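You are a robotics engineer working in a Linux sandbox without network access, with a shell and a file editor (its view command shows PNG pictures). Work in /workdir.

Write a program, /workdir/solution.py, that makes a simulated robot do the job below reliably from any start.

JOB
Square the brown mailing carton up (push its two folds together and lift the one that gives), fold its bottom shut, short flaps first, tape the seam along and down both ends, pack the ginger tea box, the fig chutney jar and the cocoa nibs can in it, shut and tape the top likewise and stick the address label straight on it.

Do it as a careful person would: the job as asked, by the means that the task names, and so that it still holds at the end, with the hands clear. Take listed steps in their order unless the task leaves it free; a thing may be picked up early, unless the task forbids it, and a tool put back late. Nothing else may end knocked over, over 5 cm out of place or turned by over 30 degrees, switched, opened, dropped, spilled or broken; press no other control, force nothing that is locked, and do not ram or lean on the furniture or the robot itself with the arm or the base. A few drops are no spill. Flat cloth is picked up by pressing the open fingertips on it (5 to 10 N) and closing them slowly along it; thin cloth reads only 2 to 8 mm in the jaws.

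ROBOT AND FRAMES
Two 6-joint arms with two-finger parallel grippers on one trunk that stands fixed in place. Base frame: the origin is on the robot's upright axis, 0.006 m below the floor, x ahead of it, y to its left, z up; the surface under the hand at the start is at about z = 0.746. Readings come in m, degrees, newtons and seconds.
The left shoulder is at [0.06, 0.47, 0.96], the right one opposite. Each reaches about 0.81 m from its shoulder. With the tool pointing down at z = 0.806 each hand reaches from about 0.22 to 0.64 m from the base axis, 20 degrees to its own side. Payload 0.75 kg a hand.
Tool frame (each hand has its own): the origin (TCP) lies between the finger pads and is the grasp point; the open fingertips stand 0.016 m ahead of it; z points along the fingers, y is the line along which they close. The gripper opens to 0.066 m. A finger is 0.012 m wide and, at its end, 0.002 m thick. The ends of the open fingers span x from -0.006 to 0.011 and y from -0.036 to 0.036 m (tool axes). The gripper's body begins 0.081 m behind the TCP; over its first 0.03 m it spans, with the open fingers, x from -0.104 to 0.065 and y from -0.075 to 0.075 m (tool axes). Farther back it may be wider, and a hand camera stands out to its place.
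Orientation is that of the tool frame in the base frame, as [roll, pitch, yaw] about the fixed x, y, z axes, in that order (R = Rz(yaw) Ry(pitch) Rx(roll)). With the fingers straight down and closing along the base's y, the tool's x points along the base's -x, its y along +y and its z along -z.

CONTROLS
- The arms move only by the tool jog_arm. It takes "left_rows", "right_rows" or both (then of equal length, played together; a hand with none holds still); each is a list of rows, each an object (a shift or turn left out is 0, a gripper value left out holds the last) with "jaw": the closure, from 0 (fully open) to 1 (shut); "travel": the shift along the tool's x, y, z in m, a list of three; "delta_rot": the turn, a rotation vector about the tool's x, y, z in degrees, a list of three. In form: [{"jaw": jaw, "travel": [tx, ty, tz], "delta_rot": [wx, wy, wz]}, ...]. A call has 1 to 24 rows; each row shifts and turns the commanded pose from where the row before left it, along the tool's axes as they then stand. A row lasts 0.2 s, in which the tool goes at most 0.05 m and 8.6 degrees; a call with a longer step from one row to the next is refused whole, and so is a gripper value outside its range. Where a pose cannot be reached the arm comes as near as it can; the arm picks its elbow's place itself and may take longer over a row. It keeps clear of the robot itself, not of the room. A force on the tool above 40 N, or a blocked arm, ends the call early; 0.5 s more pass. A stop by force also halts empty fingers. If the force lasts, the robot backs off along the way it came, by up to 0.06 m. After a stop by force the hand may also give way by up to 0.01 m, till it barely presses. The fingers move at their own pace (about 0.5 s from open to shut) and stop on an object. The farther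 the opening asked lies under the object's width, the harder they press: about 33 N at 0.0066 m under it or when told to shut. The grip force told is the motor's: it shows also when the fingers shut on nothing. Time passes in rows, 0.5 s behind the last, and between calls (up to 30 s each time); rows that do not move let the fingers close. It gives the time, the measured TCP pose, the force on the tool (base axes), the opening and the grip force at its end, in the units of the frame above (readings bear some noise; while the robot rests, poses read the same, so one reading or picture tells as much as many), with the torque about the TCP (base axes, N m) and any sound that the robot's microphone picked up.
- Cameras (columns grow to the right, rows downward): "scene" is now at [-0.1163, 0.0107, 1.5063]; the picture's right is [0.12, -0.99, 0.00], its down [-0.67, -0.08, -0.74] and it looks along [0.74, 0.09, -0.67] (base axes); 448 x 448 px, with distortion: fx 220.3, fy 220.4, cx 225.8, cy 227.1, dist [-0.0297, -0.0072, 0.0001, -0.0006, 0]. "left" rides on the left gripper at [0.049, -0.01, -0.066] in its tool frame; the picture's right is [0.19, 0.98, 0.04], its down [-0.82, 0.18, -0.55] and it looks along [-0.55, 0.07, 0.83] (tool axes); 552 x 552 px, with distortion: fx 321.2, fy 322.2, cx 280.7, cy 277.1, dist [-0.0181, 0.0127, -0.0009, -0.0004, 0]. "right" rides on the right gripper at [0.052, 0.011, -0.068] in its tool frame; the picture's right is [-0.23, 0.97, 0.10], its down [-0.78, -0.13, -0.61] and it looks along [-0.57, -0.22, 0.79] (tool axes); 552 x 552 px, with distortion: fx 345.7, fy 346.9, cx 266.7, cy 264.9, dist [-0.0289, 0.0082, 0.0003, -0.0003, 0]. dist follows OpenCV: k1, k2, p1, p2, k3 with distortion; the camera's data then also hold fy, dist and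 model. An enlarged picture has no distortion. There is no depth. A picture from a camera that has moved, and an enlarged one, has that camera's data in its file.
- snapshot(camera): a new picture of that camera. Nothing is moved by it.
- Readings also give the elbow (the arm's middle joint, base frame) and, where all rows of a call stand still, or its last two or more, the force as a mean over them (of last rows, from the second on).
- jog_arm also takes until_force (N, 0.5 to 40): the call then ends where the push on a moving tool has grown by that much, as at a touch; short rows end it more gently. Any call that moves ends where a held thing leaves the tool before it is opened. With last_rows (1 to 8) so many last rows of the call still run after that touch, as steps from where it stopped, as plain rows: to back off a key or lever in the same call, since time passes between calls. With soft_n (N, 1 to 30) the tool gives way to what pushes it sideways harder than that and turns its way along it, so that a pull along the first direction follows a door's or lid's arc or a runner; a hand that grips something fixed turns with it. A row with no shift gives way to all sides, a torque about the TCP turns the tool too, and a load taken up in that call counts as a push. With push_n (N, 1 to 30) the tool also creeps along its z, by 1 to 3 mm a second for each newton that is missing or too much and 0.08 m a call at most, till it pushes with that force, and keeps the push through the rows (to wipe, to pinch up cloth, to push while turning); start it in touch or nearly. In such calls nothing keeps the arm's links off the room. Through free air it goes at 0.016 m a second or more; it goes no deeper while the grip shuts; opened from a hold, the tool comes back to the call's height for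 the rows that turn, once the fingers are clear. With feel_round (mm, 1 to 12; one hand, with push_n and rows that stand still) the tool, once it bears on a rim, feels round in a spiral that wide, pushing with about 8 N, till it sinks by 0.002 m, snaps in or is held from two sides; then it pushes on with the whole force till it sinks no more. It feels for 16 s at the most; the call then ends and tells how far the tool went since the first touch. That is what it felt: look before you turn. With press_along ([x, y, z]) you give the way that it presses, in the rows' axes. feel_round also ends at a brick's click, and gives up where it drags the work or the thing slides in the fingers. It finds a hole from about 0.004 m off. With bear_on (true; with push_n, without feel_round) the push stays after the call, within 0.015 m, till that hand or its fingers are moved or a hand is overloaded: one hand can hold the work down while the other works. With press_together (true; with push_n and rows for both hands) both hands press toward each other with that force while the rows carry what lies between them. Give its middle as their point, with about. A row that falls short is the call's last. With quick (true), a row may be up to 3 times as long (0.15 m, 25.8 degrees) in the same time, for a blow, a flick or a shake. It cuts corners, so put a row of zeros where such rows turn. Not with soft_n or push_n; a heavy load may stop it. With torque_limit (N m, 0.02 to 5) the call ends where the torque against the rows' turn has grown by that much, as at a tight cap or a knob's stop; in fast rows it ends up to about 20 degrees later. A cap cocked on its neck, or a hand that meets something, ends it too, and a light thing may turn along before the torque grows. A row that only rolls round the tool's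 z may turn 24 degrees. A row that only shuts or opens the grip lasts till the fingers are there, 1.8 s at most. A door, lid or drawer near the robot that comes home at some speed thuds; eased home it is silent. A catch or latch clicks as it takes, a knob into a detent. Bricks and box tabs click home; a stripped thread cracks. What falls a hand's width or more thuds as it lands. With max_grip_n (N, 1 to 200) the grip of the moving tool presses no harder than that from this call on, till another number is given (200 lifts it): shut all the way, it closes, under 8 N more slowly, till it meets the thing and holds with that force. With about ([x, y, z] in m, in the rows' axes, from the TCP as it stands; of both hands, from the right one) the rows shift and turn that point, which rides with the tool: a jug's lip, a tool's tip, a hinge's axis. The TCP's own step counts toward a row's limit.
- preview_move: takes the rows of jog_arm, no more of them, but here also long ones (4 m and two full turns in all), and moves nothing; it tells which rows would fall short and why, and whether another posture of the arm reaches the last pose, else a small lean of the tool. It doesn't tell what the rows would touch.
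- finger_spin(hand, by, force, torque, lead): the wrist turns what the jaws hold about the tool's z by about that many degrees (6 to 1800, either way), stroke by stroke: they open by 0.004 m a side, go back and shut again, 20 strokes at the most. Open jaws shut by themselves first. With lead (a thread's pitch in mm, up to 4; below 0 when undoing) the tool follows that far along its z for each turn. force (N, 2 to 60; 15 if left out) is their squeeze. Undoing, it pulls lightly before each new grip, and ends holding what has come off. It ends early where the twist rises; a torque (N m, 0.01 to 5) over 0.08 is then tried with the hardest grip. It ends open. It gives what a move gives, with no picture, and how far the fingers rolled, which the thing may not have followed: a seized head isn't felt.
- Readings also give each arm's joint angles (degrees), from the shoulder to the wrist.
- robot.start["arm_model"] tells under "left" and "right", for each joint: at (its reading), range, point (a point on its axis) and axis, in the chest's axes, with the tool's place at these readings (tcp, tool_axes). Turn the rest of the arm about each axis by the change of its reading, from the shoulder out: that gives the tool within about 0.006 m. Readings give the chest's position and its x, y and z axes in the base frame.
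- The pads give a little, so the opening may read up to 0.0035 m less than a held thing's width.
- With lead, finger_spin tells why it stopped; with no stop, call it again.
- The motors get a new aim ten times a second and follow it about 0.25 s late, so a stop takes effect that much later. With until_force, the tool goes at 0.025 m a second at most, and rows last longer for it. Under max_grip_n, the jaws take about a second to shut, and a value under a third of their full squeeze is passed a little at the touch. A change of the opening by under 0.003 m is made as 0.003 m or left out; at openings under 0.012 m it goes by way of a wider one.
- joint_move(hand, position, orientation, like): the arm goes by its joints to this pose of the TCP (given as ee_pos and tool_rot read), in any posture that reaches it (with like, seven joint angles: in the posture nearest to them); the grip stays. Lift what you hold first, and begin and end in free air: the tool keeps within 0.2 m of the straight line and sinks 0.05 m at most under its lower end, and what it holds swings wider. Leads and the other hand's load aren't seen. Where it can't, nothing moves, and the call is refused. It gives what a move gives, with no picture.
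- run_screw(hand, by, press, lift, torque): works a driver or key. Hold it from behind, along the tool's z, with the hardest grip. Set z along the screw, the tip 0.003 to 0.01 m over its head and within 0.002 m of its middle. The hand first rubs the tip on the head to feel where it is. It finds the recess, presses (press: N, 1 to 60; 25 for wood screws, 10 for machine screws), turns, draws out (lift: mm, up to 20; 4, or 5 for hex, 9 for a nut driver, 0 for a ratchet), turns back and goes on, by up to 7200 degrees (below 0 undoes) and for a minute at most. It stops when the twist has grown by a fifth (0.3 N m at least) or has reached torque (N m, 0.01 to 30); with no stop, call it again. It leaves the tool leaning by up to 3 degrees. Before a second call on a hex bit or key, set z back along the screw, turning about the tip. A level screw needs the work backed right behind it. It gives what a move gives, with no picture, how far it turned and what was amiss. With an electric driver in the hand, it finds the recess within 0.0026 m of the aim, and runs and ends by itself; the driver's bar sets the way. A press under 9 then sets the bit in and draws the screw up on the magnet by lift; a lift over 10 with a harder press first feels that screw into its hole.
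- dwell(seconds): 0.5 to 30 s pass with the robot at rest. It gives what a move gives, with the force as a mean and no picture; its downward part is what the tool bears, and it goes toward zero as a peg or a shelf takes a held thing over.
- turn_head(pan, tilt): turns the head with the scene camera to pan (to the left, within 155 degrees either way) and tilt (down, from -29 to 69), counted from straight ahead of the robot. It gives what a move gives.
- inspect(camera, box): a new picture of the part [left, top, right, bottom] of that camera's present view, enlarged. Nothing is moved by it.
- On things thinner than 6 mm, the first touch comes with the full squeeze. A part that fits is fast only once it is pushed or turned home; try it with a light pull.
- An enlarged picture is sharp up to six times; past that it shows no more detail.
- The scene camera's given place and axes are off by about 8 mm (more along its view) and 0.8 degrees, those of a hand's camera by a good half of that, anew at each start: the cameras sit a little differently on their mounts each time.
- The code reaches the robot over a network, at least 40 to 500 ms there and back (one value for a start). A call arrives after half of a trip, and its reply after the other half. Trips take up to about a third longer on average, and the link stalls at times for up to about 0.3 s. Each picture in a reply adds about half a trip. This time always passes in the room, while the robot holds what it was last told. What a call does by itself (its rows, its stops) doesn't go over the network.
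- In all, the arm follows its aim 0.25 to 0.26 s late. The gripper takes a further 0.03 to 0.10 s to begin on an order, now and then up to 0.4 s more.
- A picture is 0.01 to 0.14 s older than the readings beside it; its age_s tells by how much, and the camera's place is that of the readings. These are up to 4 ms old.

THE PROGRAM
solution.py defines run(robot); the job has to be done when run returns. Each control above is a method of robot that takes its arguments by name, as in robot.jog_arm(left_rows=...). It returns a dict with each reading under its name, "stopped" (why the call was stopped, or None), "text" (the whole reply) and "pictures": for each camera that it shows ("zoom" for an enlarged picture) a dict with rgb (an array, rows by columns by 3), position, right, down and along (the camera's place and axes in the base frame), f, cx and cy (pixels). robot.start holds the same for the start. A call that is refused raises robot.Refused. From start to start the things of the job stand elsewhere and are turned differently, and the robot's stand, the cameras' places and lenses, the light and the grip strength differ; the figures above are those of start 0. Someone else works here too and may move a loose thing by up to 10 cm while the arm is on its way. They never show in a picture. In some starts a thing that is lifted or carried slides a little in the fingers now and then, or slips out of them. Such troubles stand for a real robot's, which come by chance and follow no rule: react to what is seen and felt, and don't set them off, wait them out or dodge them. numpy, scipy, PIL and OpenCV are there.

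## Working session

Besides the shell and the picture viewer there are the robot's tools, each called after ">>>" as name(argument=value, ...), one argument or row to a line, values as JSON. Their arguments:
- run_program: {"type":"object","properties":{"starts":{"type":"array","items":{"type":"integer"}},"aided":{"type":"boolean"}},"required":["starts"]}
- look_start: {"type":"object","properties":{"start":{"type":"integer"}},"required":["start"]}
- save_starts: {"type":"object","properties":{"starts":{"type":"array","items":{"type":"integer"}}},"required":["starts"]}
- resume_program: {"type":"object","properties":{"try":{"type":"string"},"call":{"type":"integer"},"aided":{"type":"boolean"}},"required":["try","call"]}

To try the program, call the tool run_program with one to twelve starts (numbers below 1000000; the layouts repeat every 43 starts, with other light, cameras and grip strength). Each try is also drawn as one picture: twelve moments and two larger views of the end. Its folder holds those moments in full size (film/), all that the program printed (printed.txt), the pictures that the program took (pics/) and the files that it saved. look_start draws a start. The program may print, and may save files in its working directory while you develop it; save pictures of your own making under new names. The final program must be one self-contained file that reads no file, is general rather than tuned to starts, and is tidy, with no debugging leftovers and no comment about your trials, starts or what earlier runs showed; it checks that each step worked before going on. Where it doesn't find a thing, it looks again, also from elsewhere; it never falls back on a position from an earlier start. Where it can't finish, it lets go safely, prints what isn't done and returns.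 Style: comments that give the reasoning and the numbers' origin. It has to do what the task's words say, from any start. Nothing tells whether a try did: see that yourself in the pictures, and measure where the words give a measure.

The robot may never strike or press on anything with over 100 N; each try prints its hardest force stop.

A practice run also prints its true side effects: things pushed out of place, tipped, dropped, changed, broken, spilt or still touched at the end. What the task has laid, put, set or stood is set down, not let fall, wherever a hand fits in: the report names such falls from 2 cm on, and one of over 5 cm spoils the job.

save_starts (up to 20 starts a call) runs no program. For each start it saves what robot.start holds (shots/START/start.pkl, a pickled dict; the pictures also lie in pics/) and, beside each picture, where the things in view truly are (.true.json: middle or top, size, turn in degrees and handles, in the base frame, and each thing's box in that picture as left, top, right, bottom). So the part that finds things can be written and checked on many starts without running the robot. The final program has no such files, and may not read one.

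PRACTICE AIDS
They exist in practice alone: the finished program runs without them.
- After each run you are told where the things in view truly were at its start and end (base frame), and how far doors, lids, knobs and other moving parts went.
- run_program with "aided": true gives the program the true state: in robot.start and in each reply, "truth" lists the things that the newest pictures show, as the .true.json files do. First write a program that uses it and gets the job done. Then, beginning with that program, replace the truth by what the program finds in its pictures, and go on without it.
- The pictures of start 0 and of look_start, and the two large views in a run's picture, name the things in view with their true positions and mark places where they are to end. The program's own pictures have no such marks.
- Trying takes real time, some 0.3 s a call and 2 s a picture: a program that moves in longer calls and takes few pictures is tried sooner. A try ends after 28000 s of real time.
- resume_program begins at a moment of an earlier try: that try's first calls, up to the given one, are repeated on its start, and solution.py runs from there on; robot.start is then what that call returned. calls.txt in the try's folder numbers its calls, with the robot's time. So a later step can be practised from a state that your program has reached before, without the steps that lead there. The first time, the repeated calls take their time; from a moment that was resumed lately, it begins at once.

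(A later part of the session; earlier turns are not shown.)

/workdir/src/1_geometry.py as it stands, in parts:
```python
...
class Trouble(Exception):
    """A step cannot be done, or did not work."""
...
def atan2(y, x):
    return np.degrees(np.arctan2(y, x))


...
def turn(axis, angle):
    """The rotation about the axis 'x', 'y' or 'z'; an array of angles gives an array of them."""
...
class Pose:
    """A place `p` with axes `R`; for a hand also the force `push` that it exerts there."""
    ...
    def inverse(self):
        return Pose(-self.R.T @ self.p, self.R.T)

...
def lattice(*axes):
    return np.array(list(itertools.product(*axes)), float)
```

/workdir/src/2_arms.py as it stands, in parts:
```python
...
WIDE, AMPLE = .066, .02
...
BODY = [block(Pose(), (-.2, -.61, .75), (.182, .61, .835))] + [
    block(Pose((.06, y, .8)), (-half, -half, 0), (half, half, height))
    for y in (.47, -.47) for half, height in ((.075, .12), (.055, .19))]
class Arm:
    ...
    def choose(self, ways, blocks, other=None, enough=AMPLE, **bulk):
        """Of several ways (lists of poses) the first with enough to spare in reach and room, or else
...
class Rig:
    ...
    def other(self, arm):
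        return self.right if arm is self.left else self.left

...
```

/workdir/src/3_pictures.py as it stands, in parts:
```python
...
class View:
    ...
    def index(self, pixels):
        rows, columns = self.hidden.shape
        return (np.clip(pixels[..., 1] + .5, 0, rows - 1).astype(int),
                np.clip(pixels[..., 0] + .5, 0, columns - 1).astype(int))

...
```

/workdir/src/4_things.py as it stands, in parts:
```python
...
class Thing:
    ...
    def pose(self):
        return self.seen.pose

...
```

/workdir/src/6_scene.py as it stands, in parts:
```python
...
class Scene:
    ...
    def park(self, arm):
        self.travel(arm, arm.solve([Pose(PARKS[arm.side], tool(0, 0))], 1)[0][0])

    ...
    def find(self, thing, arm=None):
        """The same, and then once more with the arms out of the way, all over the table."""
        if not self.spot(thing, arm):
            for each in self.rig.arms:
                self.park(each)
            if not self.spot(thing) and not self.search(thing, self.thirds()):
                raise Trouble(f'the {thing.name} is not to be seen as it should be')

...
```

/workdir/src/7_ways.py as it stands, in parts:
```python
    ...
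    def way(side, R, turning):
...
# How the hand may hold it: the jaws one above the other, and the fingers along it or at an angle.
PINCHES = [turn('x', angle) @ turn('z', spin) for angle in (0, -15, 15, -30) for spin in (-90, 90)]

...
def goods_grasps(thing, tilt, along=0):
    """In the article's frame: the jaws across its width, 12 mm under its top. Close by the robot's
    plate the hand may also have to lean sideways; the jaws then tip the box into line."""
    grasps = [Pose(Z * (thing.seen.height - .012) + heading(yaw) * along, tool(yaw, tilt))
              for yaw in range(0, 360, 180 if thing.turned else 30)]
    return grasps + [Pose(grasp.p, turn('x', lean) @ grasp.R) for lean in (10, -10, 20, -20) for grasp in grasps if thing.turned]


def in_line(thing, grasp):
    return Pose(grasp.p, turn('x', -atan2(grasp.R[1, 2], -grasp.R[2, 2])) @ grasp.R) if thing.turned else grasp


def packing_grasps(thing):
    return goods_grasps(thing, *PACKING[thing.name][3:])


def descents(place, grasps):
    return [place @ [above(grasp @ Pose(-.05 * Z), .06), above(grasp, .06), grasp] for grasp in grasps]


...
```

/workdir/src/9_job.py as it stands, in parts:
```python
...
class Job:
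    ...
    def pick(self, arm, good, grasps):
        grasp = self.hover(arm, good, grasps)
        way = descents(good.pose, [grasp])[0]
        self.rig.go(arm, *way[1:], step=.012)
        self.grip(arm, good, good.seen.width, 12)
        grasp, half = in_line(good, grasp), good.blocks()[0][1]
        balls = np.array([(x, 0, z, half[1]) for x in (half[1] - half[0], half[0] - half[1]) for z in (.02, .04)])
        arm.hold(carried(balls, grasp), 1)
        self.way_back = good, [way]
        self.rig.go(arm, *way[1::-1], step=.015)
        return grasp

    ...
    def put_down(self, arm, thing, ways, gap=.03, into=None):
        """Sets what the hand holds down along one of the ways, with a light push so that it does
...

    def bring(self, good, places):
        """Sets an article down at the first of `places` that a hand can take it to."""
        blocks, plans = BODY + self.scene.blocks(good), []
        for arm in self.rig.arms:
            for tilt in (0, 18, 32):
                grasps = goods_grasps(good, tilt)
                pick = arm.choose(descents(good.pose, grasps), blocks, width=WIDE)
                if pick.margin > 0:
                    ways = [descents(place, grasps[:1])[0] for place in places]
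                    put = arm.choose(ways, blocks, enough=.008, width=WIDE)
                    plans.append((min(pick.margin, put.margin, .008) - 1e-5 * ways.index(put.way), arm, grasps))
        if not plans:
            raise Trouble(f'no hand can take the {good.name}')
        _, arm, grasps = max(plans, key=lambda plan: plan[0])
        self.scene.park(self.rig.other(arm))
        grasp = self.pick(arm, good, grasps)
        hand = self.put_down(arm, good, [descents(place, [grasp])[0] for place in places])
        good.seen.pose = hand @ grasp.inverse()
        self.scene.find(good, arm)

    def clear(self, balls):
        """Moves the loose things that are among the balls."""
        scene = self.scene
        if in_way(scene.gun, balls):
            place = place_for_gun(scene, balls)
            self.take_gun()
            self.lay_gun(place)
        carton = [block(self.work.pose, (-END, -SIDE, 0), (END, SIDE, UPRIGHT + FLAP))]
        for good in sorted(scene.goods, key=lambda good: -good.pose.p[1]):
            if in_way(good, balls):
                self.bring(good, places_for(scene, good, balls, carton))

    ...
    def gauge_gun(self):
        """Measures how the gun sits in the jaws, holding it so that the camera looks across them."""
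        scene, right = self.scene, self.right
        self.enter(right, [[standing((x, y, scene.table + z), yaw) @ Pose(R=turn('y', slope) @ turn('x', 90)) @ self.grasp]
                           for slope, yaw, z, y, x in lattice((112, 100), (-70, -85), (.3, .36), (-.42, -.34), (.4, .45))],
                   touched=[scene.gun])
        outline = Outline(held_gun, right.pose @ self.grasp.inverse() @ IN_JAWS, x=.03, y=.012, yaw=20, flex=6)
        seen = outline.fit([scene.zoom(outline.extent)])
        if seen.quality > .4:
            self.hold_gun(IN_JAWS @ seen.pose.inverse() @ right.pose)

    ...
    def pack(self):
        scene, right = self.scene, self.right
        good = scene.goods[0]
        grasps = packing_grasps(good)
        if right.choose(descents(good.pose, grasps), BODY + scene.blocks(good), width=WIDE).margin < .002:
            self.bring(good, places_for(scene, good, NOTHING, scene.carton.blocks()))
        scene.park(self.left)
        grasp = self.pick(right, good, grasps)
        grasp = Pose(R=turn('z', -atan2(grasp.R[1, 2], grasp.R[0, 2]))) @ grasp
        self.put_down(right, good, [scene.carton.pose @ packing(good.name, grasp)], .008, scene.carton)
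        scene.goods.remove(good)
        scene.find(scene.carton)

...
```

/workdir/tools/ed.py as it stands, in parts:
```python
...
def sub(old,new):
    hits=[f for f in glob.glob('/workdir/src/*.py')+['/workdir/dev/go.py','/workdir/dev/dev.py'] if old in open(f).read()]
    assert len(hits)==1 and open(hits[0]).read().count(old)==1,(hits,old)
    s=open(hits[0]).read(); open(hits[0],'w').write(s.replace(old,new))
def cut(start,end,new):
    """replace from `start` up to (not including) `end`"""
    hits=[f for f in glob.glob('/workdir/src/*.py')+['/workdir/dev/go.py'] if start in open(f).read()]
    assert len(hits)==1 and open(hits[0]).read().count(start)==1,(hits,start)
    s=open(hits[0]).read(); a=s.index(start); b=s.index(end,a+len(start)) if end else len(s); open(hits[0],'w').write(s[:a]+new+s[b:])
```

```bash
cd /workdir && cat src/5_calibration.py src/6_scene.py; for f in tools/mk.sh tools/dryall.sh tools/x.sh tools/ed.py tools/lg.py dev/go.py; do echo "=== $f"; cat $f; done
```

```text
# ------------------------------------------------------------------------------- calibration

# The hands truly lie up to 6 degrees from their readings, some 2 cm at the fingertips, and the
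# carton's folds are 7 mm thick. So all three cameras look at the table, patches of its grain
# are matched between their pictures, and one fit gives what makes the pictures agree:
# the table's height, how the scene camera sits, and for each arm its joints' zero errors, how
# it stands on its foot and how its camera sits. These are their likely sizes, in mm and degrees.
SPREAD = np.r_[10, 5, 5, 7, .5, .5, .5, np.tile(np.r_[.6, .6, .6, 2.5, 1.5, 2, 3, 3, 3, .3, .3, .3,
                                                      3, 3, 5, .4, .4, .4], 2)]
GROUND = np.stack(np.meshgrid(np.arange(.1, .85, .001), np.arange(-.9, .45, .001), indexing='ij'), -1)
PATCH = 22


def grain(view, surface):
    """The picture laid onto the surface, with only its fine pattern left, and where it is valid."""
    pixels = view.project(surface).astype(np.float32)
    flat = cv2.remap(view.rgb, pixels, None, cv2.INTER_LINEAR)
    # The robot is dark; and a surface seen from afar or at a slant has no grain left.
    rays = surface - view.camera.p
    sharp = np.einsum('ijk,ijk->ij', rays, rays) < .003 * view.focal * -rays[..., 2]
    valid = cv2.erode(np.float32(sharp & (flat[..., 0] > 70)), np.ones((9, 9)))

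    def mean(image, width):
        return (cv2.GaussianBlur(image * valid, (0, 0), width)
                / (cv2.GaussianBlur(valid, (0, 0), width) + 1e-4))

    light = np.log(cv2.cvtColor(flat, cv2.COLOR_RGB2GRAY) + np.float32(10))
    pattern = mean(light, 1) - mean(light, 4)
    return pattern / (np.sqrt(mean(pattern ** 2, 6)) + .003) * valid, valid


def shift_between(first, second, row, column, reach):
    """By how many cells a patch of the first pattern lies off in the second; None if unclear."""
    def around(image, half):
        return image[row - half:row + half + 1, column - half:column + half + 1]

    like = cv2.matchTemplate(around(second, PATCH + reach), around(first, PATCH), cv2.TM_CCOEFF_NORMED)
    _, best, _, (j, i) = cv2.minMaxLoc(like)
    if best < .5 or min(i, j) == 0 or max(i, j) == 2 * reach:
        return None
    (a, b, c), (d, _, e), (f, g, h) = like[i - 1:i + 2, j - 1:j + 2]
    mixed = (c + f - a - h) / 4
    curve = np.array([[2 * best - b - g, mixed], [mixed, 2 * best - d - e]])
    rival = cv2.circle(like, (j, i), 4, 0, -1).max()
    # Straight grain fixes one direction only, and the carton's flutes repeat.
    if np.linalg.eigvalsh(curve)[0] < .004 or rival > best - .05:
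        return None
    return vec(i, j) - reach + np.linalg.solve(curve, vec(g - b, e - d) / 2)


def match_grain(views, surface, reach, dice):
    """Pairs of sightings of one spot: the views' numbers, and the spot as each of them places it."""
    patterns, valid = zip(*(grain(view, surface) for view in views))
    covered = np.array([cv2.blur(mask, (2 * PATCH, 2 * PATCH)) > .8 for mask in valid])
    pairs, spots = [], []
    edge = PATCH + reach + 2
    for row, column in itertools.product(*(range(edge, size - edge, 18) for size in surface.shape[:2])):
        seen = dice.permutation(np.flatnonzero(covered[:, row, column]))
        for a, b in [*zip(seen, seen[1:]), *zip(seen, seen[2:])]:
            if norm(views[a].camera.p - views[b].camera.p) > .01:
                shift = shift_between(patterns[a], patterns[b], row, column, reach)
                if shift is not None:
                    pairs.append((a, b))
                    spots.append(surface[row, column] + [ZERO, (*shift / 1000, 0)])
    return np.array(pairs), np.array(spots)


def calibrate(shots, arms, table, relief, dice):
    """Corrects the arms from shots (view, arm or None, joint readings) of the table with `relief`
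    lying on it. Gives the table's height, how the scene camera sits, and the outline of the part
    of the table that several pictures have shown to be there."""
    told = [view.camera for view, _, _ in shots]

    def slip(errors):
        return Pose(errors[:3] / 1000, twist(errors[3:]))

    def cameras(errors):
        for arm, (offset, foot, seat) in zip(arms, errors[7:].reshape(2, 3, 6)):
            arm.offset, arm.shoulder, arm.seat = offset, arm.told @ slip(foot), slip(seat)
        return [arm.camera(camera, read) if arm else camera @ slip(errors[1:7])
                for camera, (_, arm, read) in zip(told, shots)]

    def paired(errors):
        places, axes = zip(*((camera.p, camera.R) for camera in cameras(errors)))
        return np.array(places)[pairs] - Z * errors[0] / 1000, np.array(axes)[pairs]

    def misses(errors):
        """How far apart (mm) the two rays of each pair meet the surface."""
        places, axes = paired(errors)
        ways = np.einsum('...ij,...j', axes, rays)
        hits = places + ways * (spots - places)[..., 2:] / ways[..., 2:]
        return 1000 * (hits[:, 0, :2] - hits[:, 1, :2])

    errors, views = np.zeros(len(SPREAD)), [view for view, _, _ in shots]
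    for reach, loose, tight in ((45, 30, 2), (25, 10, 1), (5, 1.5, .5)):
        for view, camera in zip(views, cameras(errors)):
            view.camera = camera.shifted(-Z * errors[0] / 1000)
        pairs, spots = match_grain(views, np.dstack([GROUND, relief + table]), reach, dice)
        if len(pairs) < 100:
            raise Trouble('the table shows too little pattern to calibrate the arms')
        places, axes = paired(errors)
        rays = np.einsum('...ji,...j', axes, spots - places)
        # However many patches a picture has, they share its errors and count as 25 at most.
        share = np.sqrt(np.minimum(1, 25 / np.bincount(pairs.ravel())[pairs].min(1)))
        for tolerance in np.geomspace(loose, tight, 10):
            miss = misses(errors)
            weight = (share / tolerance / (1 + (miss ** 2).sum(1) / tolerance ** 2))[:, None]
            slopes = np.array([((misses(errors + step) - miss) / .01 * weight).ravel()
                               for step in .01 * np.eye(len(errors))])
            errors = errors - np.linalg.solve(slopes @ slopes.T + np.diag(SPREAD ** -2),
                                              slopes @ (miss * weight).ravel() + errors / SPREAD ** 2)
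    agree = norm(misses(errors), axis=1) < 1
    counts = np.bincount(pairs[agree].ravel(), minlength=len(shots))
    for arm in arms:
        if sum(count > 30 for count, shot in zip(counts, shots) if shot[1] is arm) < 5:
            raise Trouble(f'the pictures of the {arm.side} hand do not agree with each other')
    seen, times = np.unique(spots[agree, 0, :2], axis=0, return_counts=True)
    return table + errors[0] / 1000, slip(errors[1:7]), cv2.convexHull(np.float32(seen[times > 1]))
# ---------------------------------------------------------------------------- finding things

# Postures in which each hand's camera looks at the middle of the table from 0.2 to 0.3 m, with
# all joints as different as can be, so that their errors can be told apart.
LOOKOUTS = {
    'left': [(-57, 7, 101, 32, 52, 117), (-70, 1, 145, 93, 48, -5), (-61, 8, 112, -37, 36, -45),
             (-35, -20, 144, -68, 30, -71), (-56, 6, 123, -148, -24, -148),
             (2, 6, 137, 120, -72, -153), (-34, 7, 104, 143, -52, 63)],
    'right': [(-22, 7, 134, 59, 81, 11), (-1, 2, 116, 11, 58, -134), (-31, -12, 143, -122, -35, -96),
              (40, 8, 98, -154, -64, -80), (55, -3, 145, -117, 34, -4),
              (40, -20, 143, -18, 53, 81), (49, 7, 107, 148, -80, 137)]}
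# High up and to the side, where an arm hides nothing from the scene camera.
PARKS = {'left': (.3, .47, 1.06), 'right': (.25, -.65, 1.08)}
# An outline that is really there lies on edges for at least this share of its length.
SURE = .66


class Scene:
    """What is where on the table, as the cameras show it."""

    def __init__(self, rig):
        self.rig = rig
        self.table, self.seat, self.top = .742, Pose(), None     # until they are calibrated
        self.whole = None
        self.carton = self.gun = self.feeder = self.leaflet = None
        self.goods = []
        # Until the things are found, keep above anything as tall as the goods, and out of the
        # far middle of the table, where a leaflet stands up.
        self.unknown = [block(Pose(), (.1, -1.2, .5), (1.3, .8, .83)),
                        block(Pose(), (.55, -.7, .7), (1, .12, 1.02))]

    def blocks(self, *but):
        things = [self.carton, self.gun, self.feeder, self.leaflet, *self.goods]
        return self.unknown or [part for thing in things if thing not in but for part in thing.blocks()]

    def travel(self, arm, posture, width=None, but=()):
        top = block(Pose(), (0, -1.5, 0), (1.5, 1.5, self.table))
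        self.rig.travel(arm, posture, [top, *BODY, *self.blocks(*but)], width)

    def park(self, arm):
        self.travel(arm, arm.solve([Pose(PARKS[arm.side], tool(0, 0))], 1)[0][0])

    def zoom(self, points):
        """The part of the scene camera's view that holds the points, enlarged six times at most."""
        pixels = self.whole.project(np.reshape(points, (-1, 3)))
        size = len(self.whole.rgb)
        half = np.clip(np.ptp(pixels, axis=0).max() / 2 + 7, size / 12, size / 2)
        middle = np.clip((pixels.min(0) + pixels.max(0)) / 2, half, size - half)
        box = np.rint([*middle - half, *middle + half]).astype(int).tolist()
        view = View(self.rig.call('inspect', camera='scene', box=box)['pictures']['zoom'])
        view.camera = view.camera @ self.seat
        for arm in self.rig.arms:
            middles, radii = arm.balls(arm.read + arm.offset, load=NOTHING)
            view.hide(BODY, middles[0], radii)
        return view

    def hand_view(self, arm):
        view = View(self.rig.call('inspect', camera=arm.side, box=[16, 16, 536, 536])['pictures']['zoom'])
        view.camera = arm.camera(view.camera, arm.read)
        middles, radii = arm.balls(arm.read + arm.offset, load=NOTHING)
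        view.hide((), middles[0], radii)
        return view

    def thirds(self):
        """The table within the arms' reach, in three overlapping parts: frame and picture of each."""
        frames = [Pose((.44, y, self.table)) for y in (.12, -.22, -.58)]
        return [(frame, self.zoom(frame @ lattice((-.24, .26), (-.23, .23), (0,)))) for frame in frames]

    def tour(self):
        """A shot from each lookout."""
        shots = []
        for arm in self.rig.arms:
            for posture in LOOKOUTS[arm.side]:
                self.travel(arm, vec(*posture))
                shots.append((self.hand_view(arm), arm, arm.read))
            self.park(arm)
        return shots

    def outline(self, thing, frame, reach, turned):
        yaw = {'yaw': turned} if thing.turned else {}
        return Outline(thing.model, frame, x=reach, y=reach, **yaw, **thing.sizes)

    def look(self, thing, frame, reach=.02, turned=8, arm=None):
        """How a thing is seen near `frame`, by the scene camera or by that of an arm."""
        outline = self.outline(thing, frame, reach, turned)
        return outline.fit([self.hand_view(arm) if arm else self.zoom(outline.extent)])

    def peek(self, thing, frame):
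        """The same, seen from 0.33 m by the camera of a free hand that reaches there."""
        ways = [[Pose(frame.p, tool(yaw, tilt)) @ Pose((.13, 0, -.21))] for tilt in (0, 20) for yaw in range(0, 360, 45)]
        for arm in self.rig.arms:
            choice = arm.choose(ways, BODY + self.blocks(), self.rig.other(arm), width=WIDE)
            if choice.margin > .005 and not len(arm.load):
                self.travel(arm, choice.path[0], WIDE)
                seen = self.look(thing, frame, arm=arm)
                self.park(arm)
                return seen
        return self.look(thing, frame)

    def search(self, thing, parts, elsewhere=True):
        """Looks closely at the likeliest place in each part of the table, till the thing is there."""
        guesses = [self.outline(thing, Pose((*frame.p[:2], thing.pose.p[2]), thing.pose.R), .26,
                                thing.turned).fit([view]) for frame, view in parts]
        guesses.sort(key=lambda guess: -guess.quality)
        for look, guess in itertools.product([self.look, self.peek][:1 + elsewhere], guesses):
            seen = look(thing, guess.pose)
            if seen.quality > SURE:
                thing.seen = seen
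                return True
        return False

    def spot(self, thing, arm=None):
        """Looks for a thing where it should be, and failing that, round about."""
        seen = self.look(thing, thing.pose, arm=arm)
        if seen.quality < SURE:
            seen = self.look(thing, self.look(thing, thing.pose, .13, 40).pose)
        if seen.quality >= SURE:
            thing.seen = seen
        return seen.quality >= SURE

    def find(self, thing, arm=None):
        """The same, and then once more with the arms out of the way, all over the table."""
        if not self.spot(thing, arm):
            for each in self.rig.arms:
                self.park(each)
            if not self.spot(thing) and not self.search(thing, self.thirds()):
                raise Trouble(f'the {thing.name} is not to be seen as it should be')

    def on_table(self, points):
        """How far the outermost point lies within the part of the table that is known."""
        return min(cv2.pointPolygonTest(self.top, point[:2].tolist(), True) for point in points)

    def survey(self):
        """Calibrates cameras and arms, and finds the things."""
        for arm in self.rig.arms:
            self.rig.anchor(arm)
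            self.park(arm)
        self.rig.call('turn_head', pan=-15, tilt=52)
        self.whole = View(self.rig.call('snapshot', camera='scene')['pictures']['scene'])
        parts = self.thirds()
        self.carton = Thing('carton', flat_carton, flat_room, standing(Z * self.table, -90), 50)
        self.search(self.carton, parts, elsewhere=False)
        x, y, _ = (self.carton.pose.inverse() @ np.dstack([GROUND, 0 * GROUND[..., 0]])).transpose(2, 0, 1)
        relief = ramp(x, (-END, WIDTH - END, WIDTH + END), (.0075, .0128, .0128), 0, 0) * (abs(y) < TUBE)
        shots = [(view, None, None) for _, view in parts] + self.tour()
        self.table, self.seat, self.top = calibrate(shots, self.rig.arms, self.table, relief, self.rig.dice)

        facing = standing(Z * self.table, -90)
        self.carton.seen.pose = facing
        self.gun = Thing('tape gun', tape_gun, gun_room, facing.shifted(Z * GUN_HALF), 180)
        self.feeder = Thing('label feeder', feeder, feeder_room, facing, 80)
        self.leaflet = Thing('leaflet', leaflet, leaflet_room, Pose(facing.p), 30)
        self.goods = [
            Thing('ginger tea box', tea_box, goods_room, facing, 90,
                  length=(.075, .098), width=(.038, .052), height=(.052, .07)),
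            Thing('cocoa nibs can', can, goods_room, facing, None, width=(.046, .062), height=(.062, .084)),
            Thing('fig chutney jar', jar, goods_room, facing, None, width=(.05, .054), height=(.064, .068))]
        parts = self.thirds()
        for thing in (self.carton, self.gun, self.feeder, self.leaflet, *self.goods):
            if not self.search(thing, parts) and not self.search(thing, self.thirds()):
                raise Trouble(f'the {thing.name} is nowhere to be seen')
        self.unknown = []
        self.widen_table()

    def widen_table(self):
        """The calibration has seen the table's front part; adds the rest, up to its side edges."""
        outline = Outline(table_sides, self.leaflet.pose, y=.15, yaw=14)
        seen = outline.fit([self.zoom(outline.extent)])
        if seen.quality > SURE:
            front = ((self.top[:, 0] - seen.pose.p[:2]) @ seen.pose.R[:2, 0]).min()
            corners = seen.pose @ lattice((front + .05, .1), (.02 - TABLE_HALF, TABLE_HALF - .02), (0,))
            self.top = cv2.convexHull(np.float32(np.vstack([self.top[:, 0], corners[:, :2]])))
=== tools/mk.sh
#!/bin/bash
# mk.sh [dev script] [checkpoint]: builds solution.py; without arguments the final program
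cd /workdir; python3 - "$@" <<'P'
import sys,glob,base64,zlib
s='\n\n'.join(open(f).read().strip('\n')+'\n' for f in sorted(glob.glob('src/*.py')))
if len(sys.argv)>1:
    s+=open('dev/dev.py').read()
    if len(sys.argv)>2: s+="\nSTATE=%r\n"%base64.b64encode(zlib.compress(open(sys.argv[2],'rb').read())).decode()
    s+=open(sys.argv[1]).read()
open('solution.py','w').write(s)
P
python3 -m py_compile solution.py
=== tools/dryall.sh
#!/bin/bash
cd /workdir; tools/mk.sh dev/go.py; export OMP_NUM_THREADS=1; rm -f /tmp/dry/*/log.txt; echo ${@:-16 2 43 44 89 90 91 92 93 51 9 96 97 55} | tr ' ' '\n' | xargs -P2 -I{} sh -c 'tools/dry.py {} > /tmp/dry_{}.txt 2>&1; cat /tmp/dry_{}.txt' | grep -v "^The end\|^Stopped" | cut -c1-200
=== tools/x.sh
#!/bin/bash
# x.sh checkpoint [LAST] < extra code: dev build with extra code, and a dry run
cd /workdir; (cat dev/go.py; echo "LAST = ${2:-99}"; cat) > /tmp/x.py; tools/mk.sh /tmp/x.py $1; OMP_NUM_THREADS=1 tools/dry.py 16 | tail -${3:-3}
=== tools/ed.py
"""sub(old, new): replace once in whichever src/dev file holds it"""
import glob
def sub(old,new):
    hits=[f for f in glob.glob('/workdir/src/*.py')+['/workdir/dev/go.py','/workdir/dev/dev.py'] if old in open(f).read()]
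    assert len(hits)==1 and open(hits[0]).read().count(old)==1,(hits,old)
    s=open(hits[0]).read(); open(hits[0],'w').write(s.replace(old,new))
def cut(start,end,new):
    """replace from `start` up to (not including) `end`"""
    hits=[f for f in glob.glob('/workdir/src/*.py')+['/workdir/dev/go.py'] if start in open(f).read()]
    assert len(hits)==1 and open(hits[0]).read().count(start)==1,(hits,start)
    s=open(hits[0]).read(); a=s.index(start); b=s.index(end,a+len(start)) if end else len(s); open(hits[0],'w').write(s[:a]+new+s[b:])
=== tools/lg.py
#!/usr/bin/env python3
# lg.py run checkpoint first last: the hands' logged places in the carton's frame
import sys; sys.path.insert(0,'/workdir/tools'); from lab import *
import glob
R=sorted(glob.glob('/workdir/runs/%s*'%sys.argv[1]))[-1]; ck=sys.argv[2] if '/' in sys.argv[2] else glob.glob(R+'/ck%02d_*'%int(sys.argv[2]))[0]
job,n,T,k=loads(open(ck,'rb').read()); F=job.scene.carton.pose; Fi=F.inverse(); print(R,F.p,F.yaw)
for n,side,motors,read,slide,push,q,w,force in pickle.load(open(R+'/log.pkl','rb')):
    if int(sys.argv[3])<=n<=int(sys.argv[4]):
        a=getattr(job,side); P=lambda q:Fi@a.pose_at(q+a.offset)
        print(n,side[0],'aim',np.round(1000*(P(q)@a.point),1),'off',np.round(1000*(P(read)@a.point-P(q)@a.point),1),'motors',np.round(1000*(P(motors)@a.point-P(q)@a.point)),'rot',np.round(twist_of(P(read).R@P(q).R.T),1),'push',np.round(Fi.R@push,1),'felt',np.round(-Fi.R@force,1))
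=== dev/go.py

FITS = []; OUT = []; _print = print; _run = run
def print(*a, **k):
    f = io.StringIO(); _print(*a, **k, file=f); open('log.txt', 'a').write(f.getvalue())
    if VERBOSE or str(a[0]).startswith(('Try', 'Stop', 'The', 'Trace', 'TROUBLE')): _print(*a, **k)
def fp(p): return '(%.3f %.3f %.0f)' % (*p.p[:2], p.yaw)
def carton_truth(robot):
    T = robot.T; c = T['carton']; o = 'true tilt %s yaw %s ' % (c['tilt'], c['yaw'])
    if 'back wall' in T: o += 'mid %s ' % np.round((vec(*c['centre']) + T['back wall']['centre']) / 2, 3)
    return o + ' '.join('%s=%.0f' % (''.join(w[0] for w in k.split()), t['now']) for k, t in sorted(T.items()) if 'now' in t and t['n'] >= robot.n - 1)
def instrument(robot):
    look, fit, enter = Scene.look, Outline.fit, Job.enter
    def f(s, views):
        r = fit(s, views)
        if s.half[0] < .2 and not _G.get('DRY'):
            for i, v in enumerate(views):
                cv2.imwrite('fit%03d_%s.jpg' % (robot.n, s.model.__name__), drawn(s, v)[..., ::-1]); v.__dict__.pop('edges', 0); v.__dict__.pop('tints', 0)
            if r.quality < .76: FITS.append((robot.n, s.model, s.frame, {k: (m - h, m + h) for k, m, h in zip(s.names, s.middle, s.half)}, views, dict(robot.T)))
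        return r
    def l(s, thing, frame, *a, **k):
        r = look(s, thing, frame, *a, **k)
        o = '  %d look %s%s q%.2f %s moved %s %s' % (robot.n, thing.model.__name__, '(hand)' * bool(k.get('arm')), r.quality, fp(r.pose), mm(r.pose.p - frame.p)[:2], ' '.join('%s=%.3g' % (n, getattr(r, n)) for n in thing.sizes if np.ptp(thing.sizes[n])))
        try:
            if thing.name == 'carton': o += '\n        ' + carton_truth(robot)
            elif thing.name == 'label': t = robot.T['address label']; o += ' true %s %s %s' % (t['centre'], t['yaw'], t['foot_top_z'])
            else: p, y, z = truth_of(robot.T, thing.name); o += ' err %s %.0f %s' % (mm(r.pose.p - p)[:2], wrapped(r.pose.yaw - y, 180) * bool(thing.turned), z or '')
        except KeyError: pass
        print(o); return r
    def e(s, arm, ways, width=None, touched=(), enough=AMPLE):
        c = arm.choose(ways, BODY + s.scene.blocks(*touched), enough=enough, width=width)
        if c.margin < .012 or VERBOSE: print('  %d enter %s %.3f #%d %s %s' % (robot.n, arm.side, c.margin, ways.index(c.way), np.round(c.path[0]), [f.name for f in traceback.extract_stack()][-3:-1]))
        return enter(s, arm, ways, width, touched, enough)
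    Scene.look, Outline.fit, Job.enter = l, f, e
    gauge, roll_tape, spot = Job.gauge_gun, Job.roll_tape, best_spot
    def g(s):
        gauge(s); d = SAGGED @ s.grasp.inverse(); print('  %d gauge: roller moved %s lean %.0f | true %s' % (robot.n, mm(d @ ROLLER - ROLLER), atan2(s.grasp.R[0, 2], -s.grasp.R[2, 2]), gun_truth(s)))
    def rt(s, run, deeper, inward, *a, **k):
        try: d = None; d = roll_tape(s, run, deeper, inward, *a, **k); return d
        finally:
            o = ''
            if inward[0] or d is None: s.scene.zoom(s.right.pose.p + .17 * lattice(*[(-1, 1)] * 3) - .1 * Z); o = gun_truth(s)
            print('  %d rolled %s deeper %s' % (robot.n, mm(s.scene.carton.pose.inverse() @ (s.right.pose @ s.right.point)), None if d is None else mm(d @ inward)), o)
    def b(scene, *a):
        t = time.process_time(); r = spot(scene, *a); print('  spot %s %.3f %s %.0fs' % (fp(r.pose), r.margin, [g.name[:3] for g in scene.goods + [scene.gun] if in_way(g, r.balls)], time.process_time() - t)); return r
    Job.gauge_gun, Job.roll_tape, _G['best_spot'] = g, rt, b
    if _G.get('DRY'): dry_patch(robot)
def dry_patch(robot):
    Scene.spot = lambda s, thing, arm=None: True
    Outline.fit = lambda s, v: SimpleNamespace(pose=s.frame, quality=float(s.frame.p[1] < -.08), **{k: v for k, v in s.values(0 * s.half).items() if k not in ('x', 'y', 'yaw')})
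    Job.grip = lambda s, arm, thing, w, f: s.rig.jaws(arm, w, f)
    jaws = Rig.jaws; Rig.jaws = lambda s, arm, w, *a: jaws(s, arm, max(w, arm.width) if len(arm.load) else w, *a); _G['TRIES'] = 1
def run(robot):
    global traceback; import traceback, zlib
    robot = Spy(robot); first = 0
    if 'STATE' in _G: job, robot.n, robot.T, first = loads(zlib.decompress(base64.b64decode(STATE)), robot)
    else: job = Job(robot)
    if _G.get('DRY'):
        if not first:
            job.scene = loads(open('/tmp/scene%s.pkl' % robot._r.st, 'rb').read(), robot); job.rig = job.scene.rig; job.left, job.right = job.rig.arms; first = 1; job.scene.widen_table()
        for a in job.rig.arms: robot._r.q[a.side] = a.motors; robot._r.cmd[a.side] = a.as_told(a.motors); robot._r.w[a.side] = a.width
    instrument(robot)
    def traced(step):
        try: step()
        except Trouble as e: print('TROUBLE n=%d %s: %s' % (robot.n, ' '.join(f.name for f in traceback.extract_tb(e.__traceback__)[1:] if len(f.name) > 2), e)); raise
    try:
        for k, (name, step) in list(enumerate(job.stages()))[first:LAST + 1]:
            print('== %d %s n=%d t=%.0f' % (k, name, robot.n, robot.t)); job.persist(lambda: traced(step), TRIES)
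            open('ck%02d_%d.pkl' % (k + 1, robot.n), 'wb').write(dumps((job, robot.n, robot.T, k + 1)))
        if 'extra' in _G: extra(job, robot)
        print('The end')
    except Trouble as e: print('Stopped in', k, name)
    except Exception: print(traceback.format_exc())
    open('fits.pkl', 'wb').write(dumps(FITS)); pickle.dump(LOG, open('log.pkl', 'wb'))
LAST = 99; TRIES = 3; VERBOSE = 'STATE' in _G
```

```bash
cd /workdir && python3 - <<'E'
import sys; sys.path.insert(0,'tools')
from ed import *
sub("lattice((112, 100), (-70, -85), (.3, .36), (-.42, -.34), (.4, .45))","lattice((112, 100), (-70, -85), (.3, .42), (-.5, -.42), (.4, .45))")
sub("for angle in (0, -15, 15, -30) for spin","for angle in (0, 15, -15, 30, 40) for spin")
cut("    def bring(self, good, places):","    def clear(self, balls):",'''    def bring(self, good, places):
        """Sets an article down at the first of `places` that a hand can take it to."""
        def ways(grasp):
            return [descents(place, [grasp])[0] for place in places]

        blocks, plans = BODY + self.scene.blocks(good), []
        for arm, tilt in itertools.product(self.rig.arms, (0, 18, 32)):
            grasps = goods_grasps(good, tilt)
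            pick = arm.choose(descents(good.pose, grasps), blocks, width=WIDE, enough=.01)
            if pick.margin > 0:
                options = ways(as_held(good, good.pose.inverse() @ pick.way[-1]))
                put = arm.choose(options, blocks, enough=.008, width=WIDE)
                plans.append((min(pick.margin, put.margin, .008) - 1e-5 * options.index(put.way), arm, grasps))
        if not plans:
            raise Trouble(f'no hand can take the {good.name}')
        _, arm, grasps = max(plans, key=lambda plan: plan[0])
        self.scene.park(self.rig.other(arm))
        grasp = self.pick(arm, good, grasps)
        good.seen.pose = self.put_down(arm, good, ways(grasp)) @ grasp.inverse()
        self.scene.find(good, arm)

''')
cut("def in_line(thing, grasp):","def packing_grasps(thing):",'''def as_held(thing, grasp):
    """The grasp once the article is lifted, with its frame turned so that the hand points along x."""
    if thing.turned:
        grasp = Pose(grasp.p, turn('x', -atan2(grasp.R[1, 2], -grasp.R[2, 2])) @ grasp.R)
    return Pose(R=turn('z', atan2(grasp.R[0, 1], grasp.R[1, 1]))) @ grasp


''')
sub("grasp, half = in_line(good, grasp), good.blocks()[0][1]","grasp, half = as_held(good, grasp), good.blocks()[0][1]")
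sub("""        grasp = Pose(R=turn('z', -atan2(grasp.R[1, 2], grasp.R[0, 2]))) @ grasp
""","")
E
time tools/dryall.sh
```

```text
== dry 2: 243 calls, 11 pics, sim 789 s, cpu 12 s
== dry 16: 242 calls, 11 pics, sim 812 s, cpu 14 s
== dry 44: 259 calls, 11 pics, sim 825 s, cpu 13 s
== dry 43: 260 calls, 11 pics, sim 832 s, cpu 16 s
== dry 90: 253 calls, 11 pics, sim 845 s, cpu 14 s
== dry 89: 271 calls, 11 pics, sim 866 s, cpu 16 s
== dry 92: 253 calls, 11 pics, sim 826 s, cpu 12 s
== dry 91: 272 calls, 11 pics, sim 878 s, cpu 16 s
== dry 93: 243 calls, 11 pics, sim 793 s, cpu 12 s
== dry 51: 242 calls, 11 pics, sim 761 s, cpu 12 s
== dry 9: 270 calls, 11 pics, sim 854 s, cpu 15 s
== dry 96: 261 calls, 11 pics, sim 854 s, cpu 15 s
== dry 97: 256 calls, 11 pics, sim 824 s, cpu 13 s
== dry 55: 241 calls, 11 pics, sim 769 s, cpu 12 s
real	1m40.766s
user	3m15.089s
sys	0m1.762s
```

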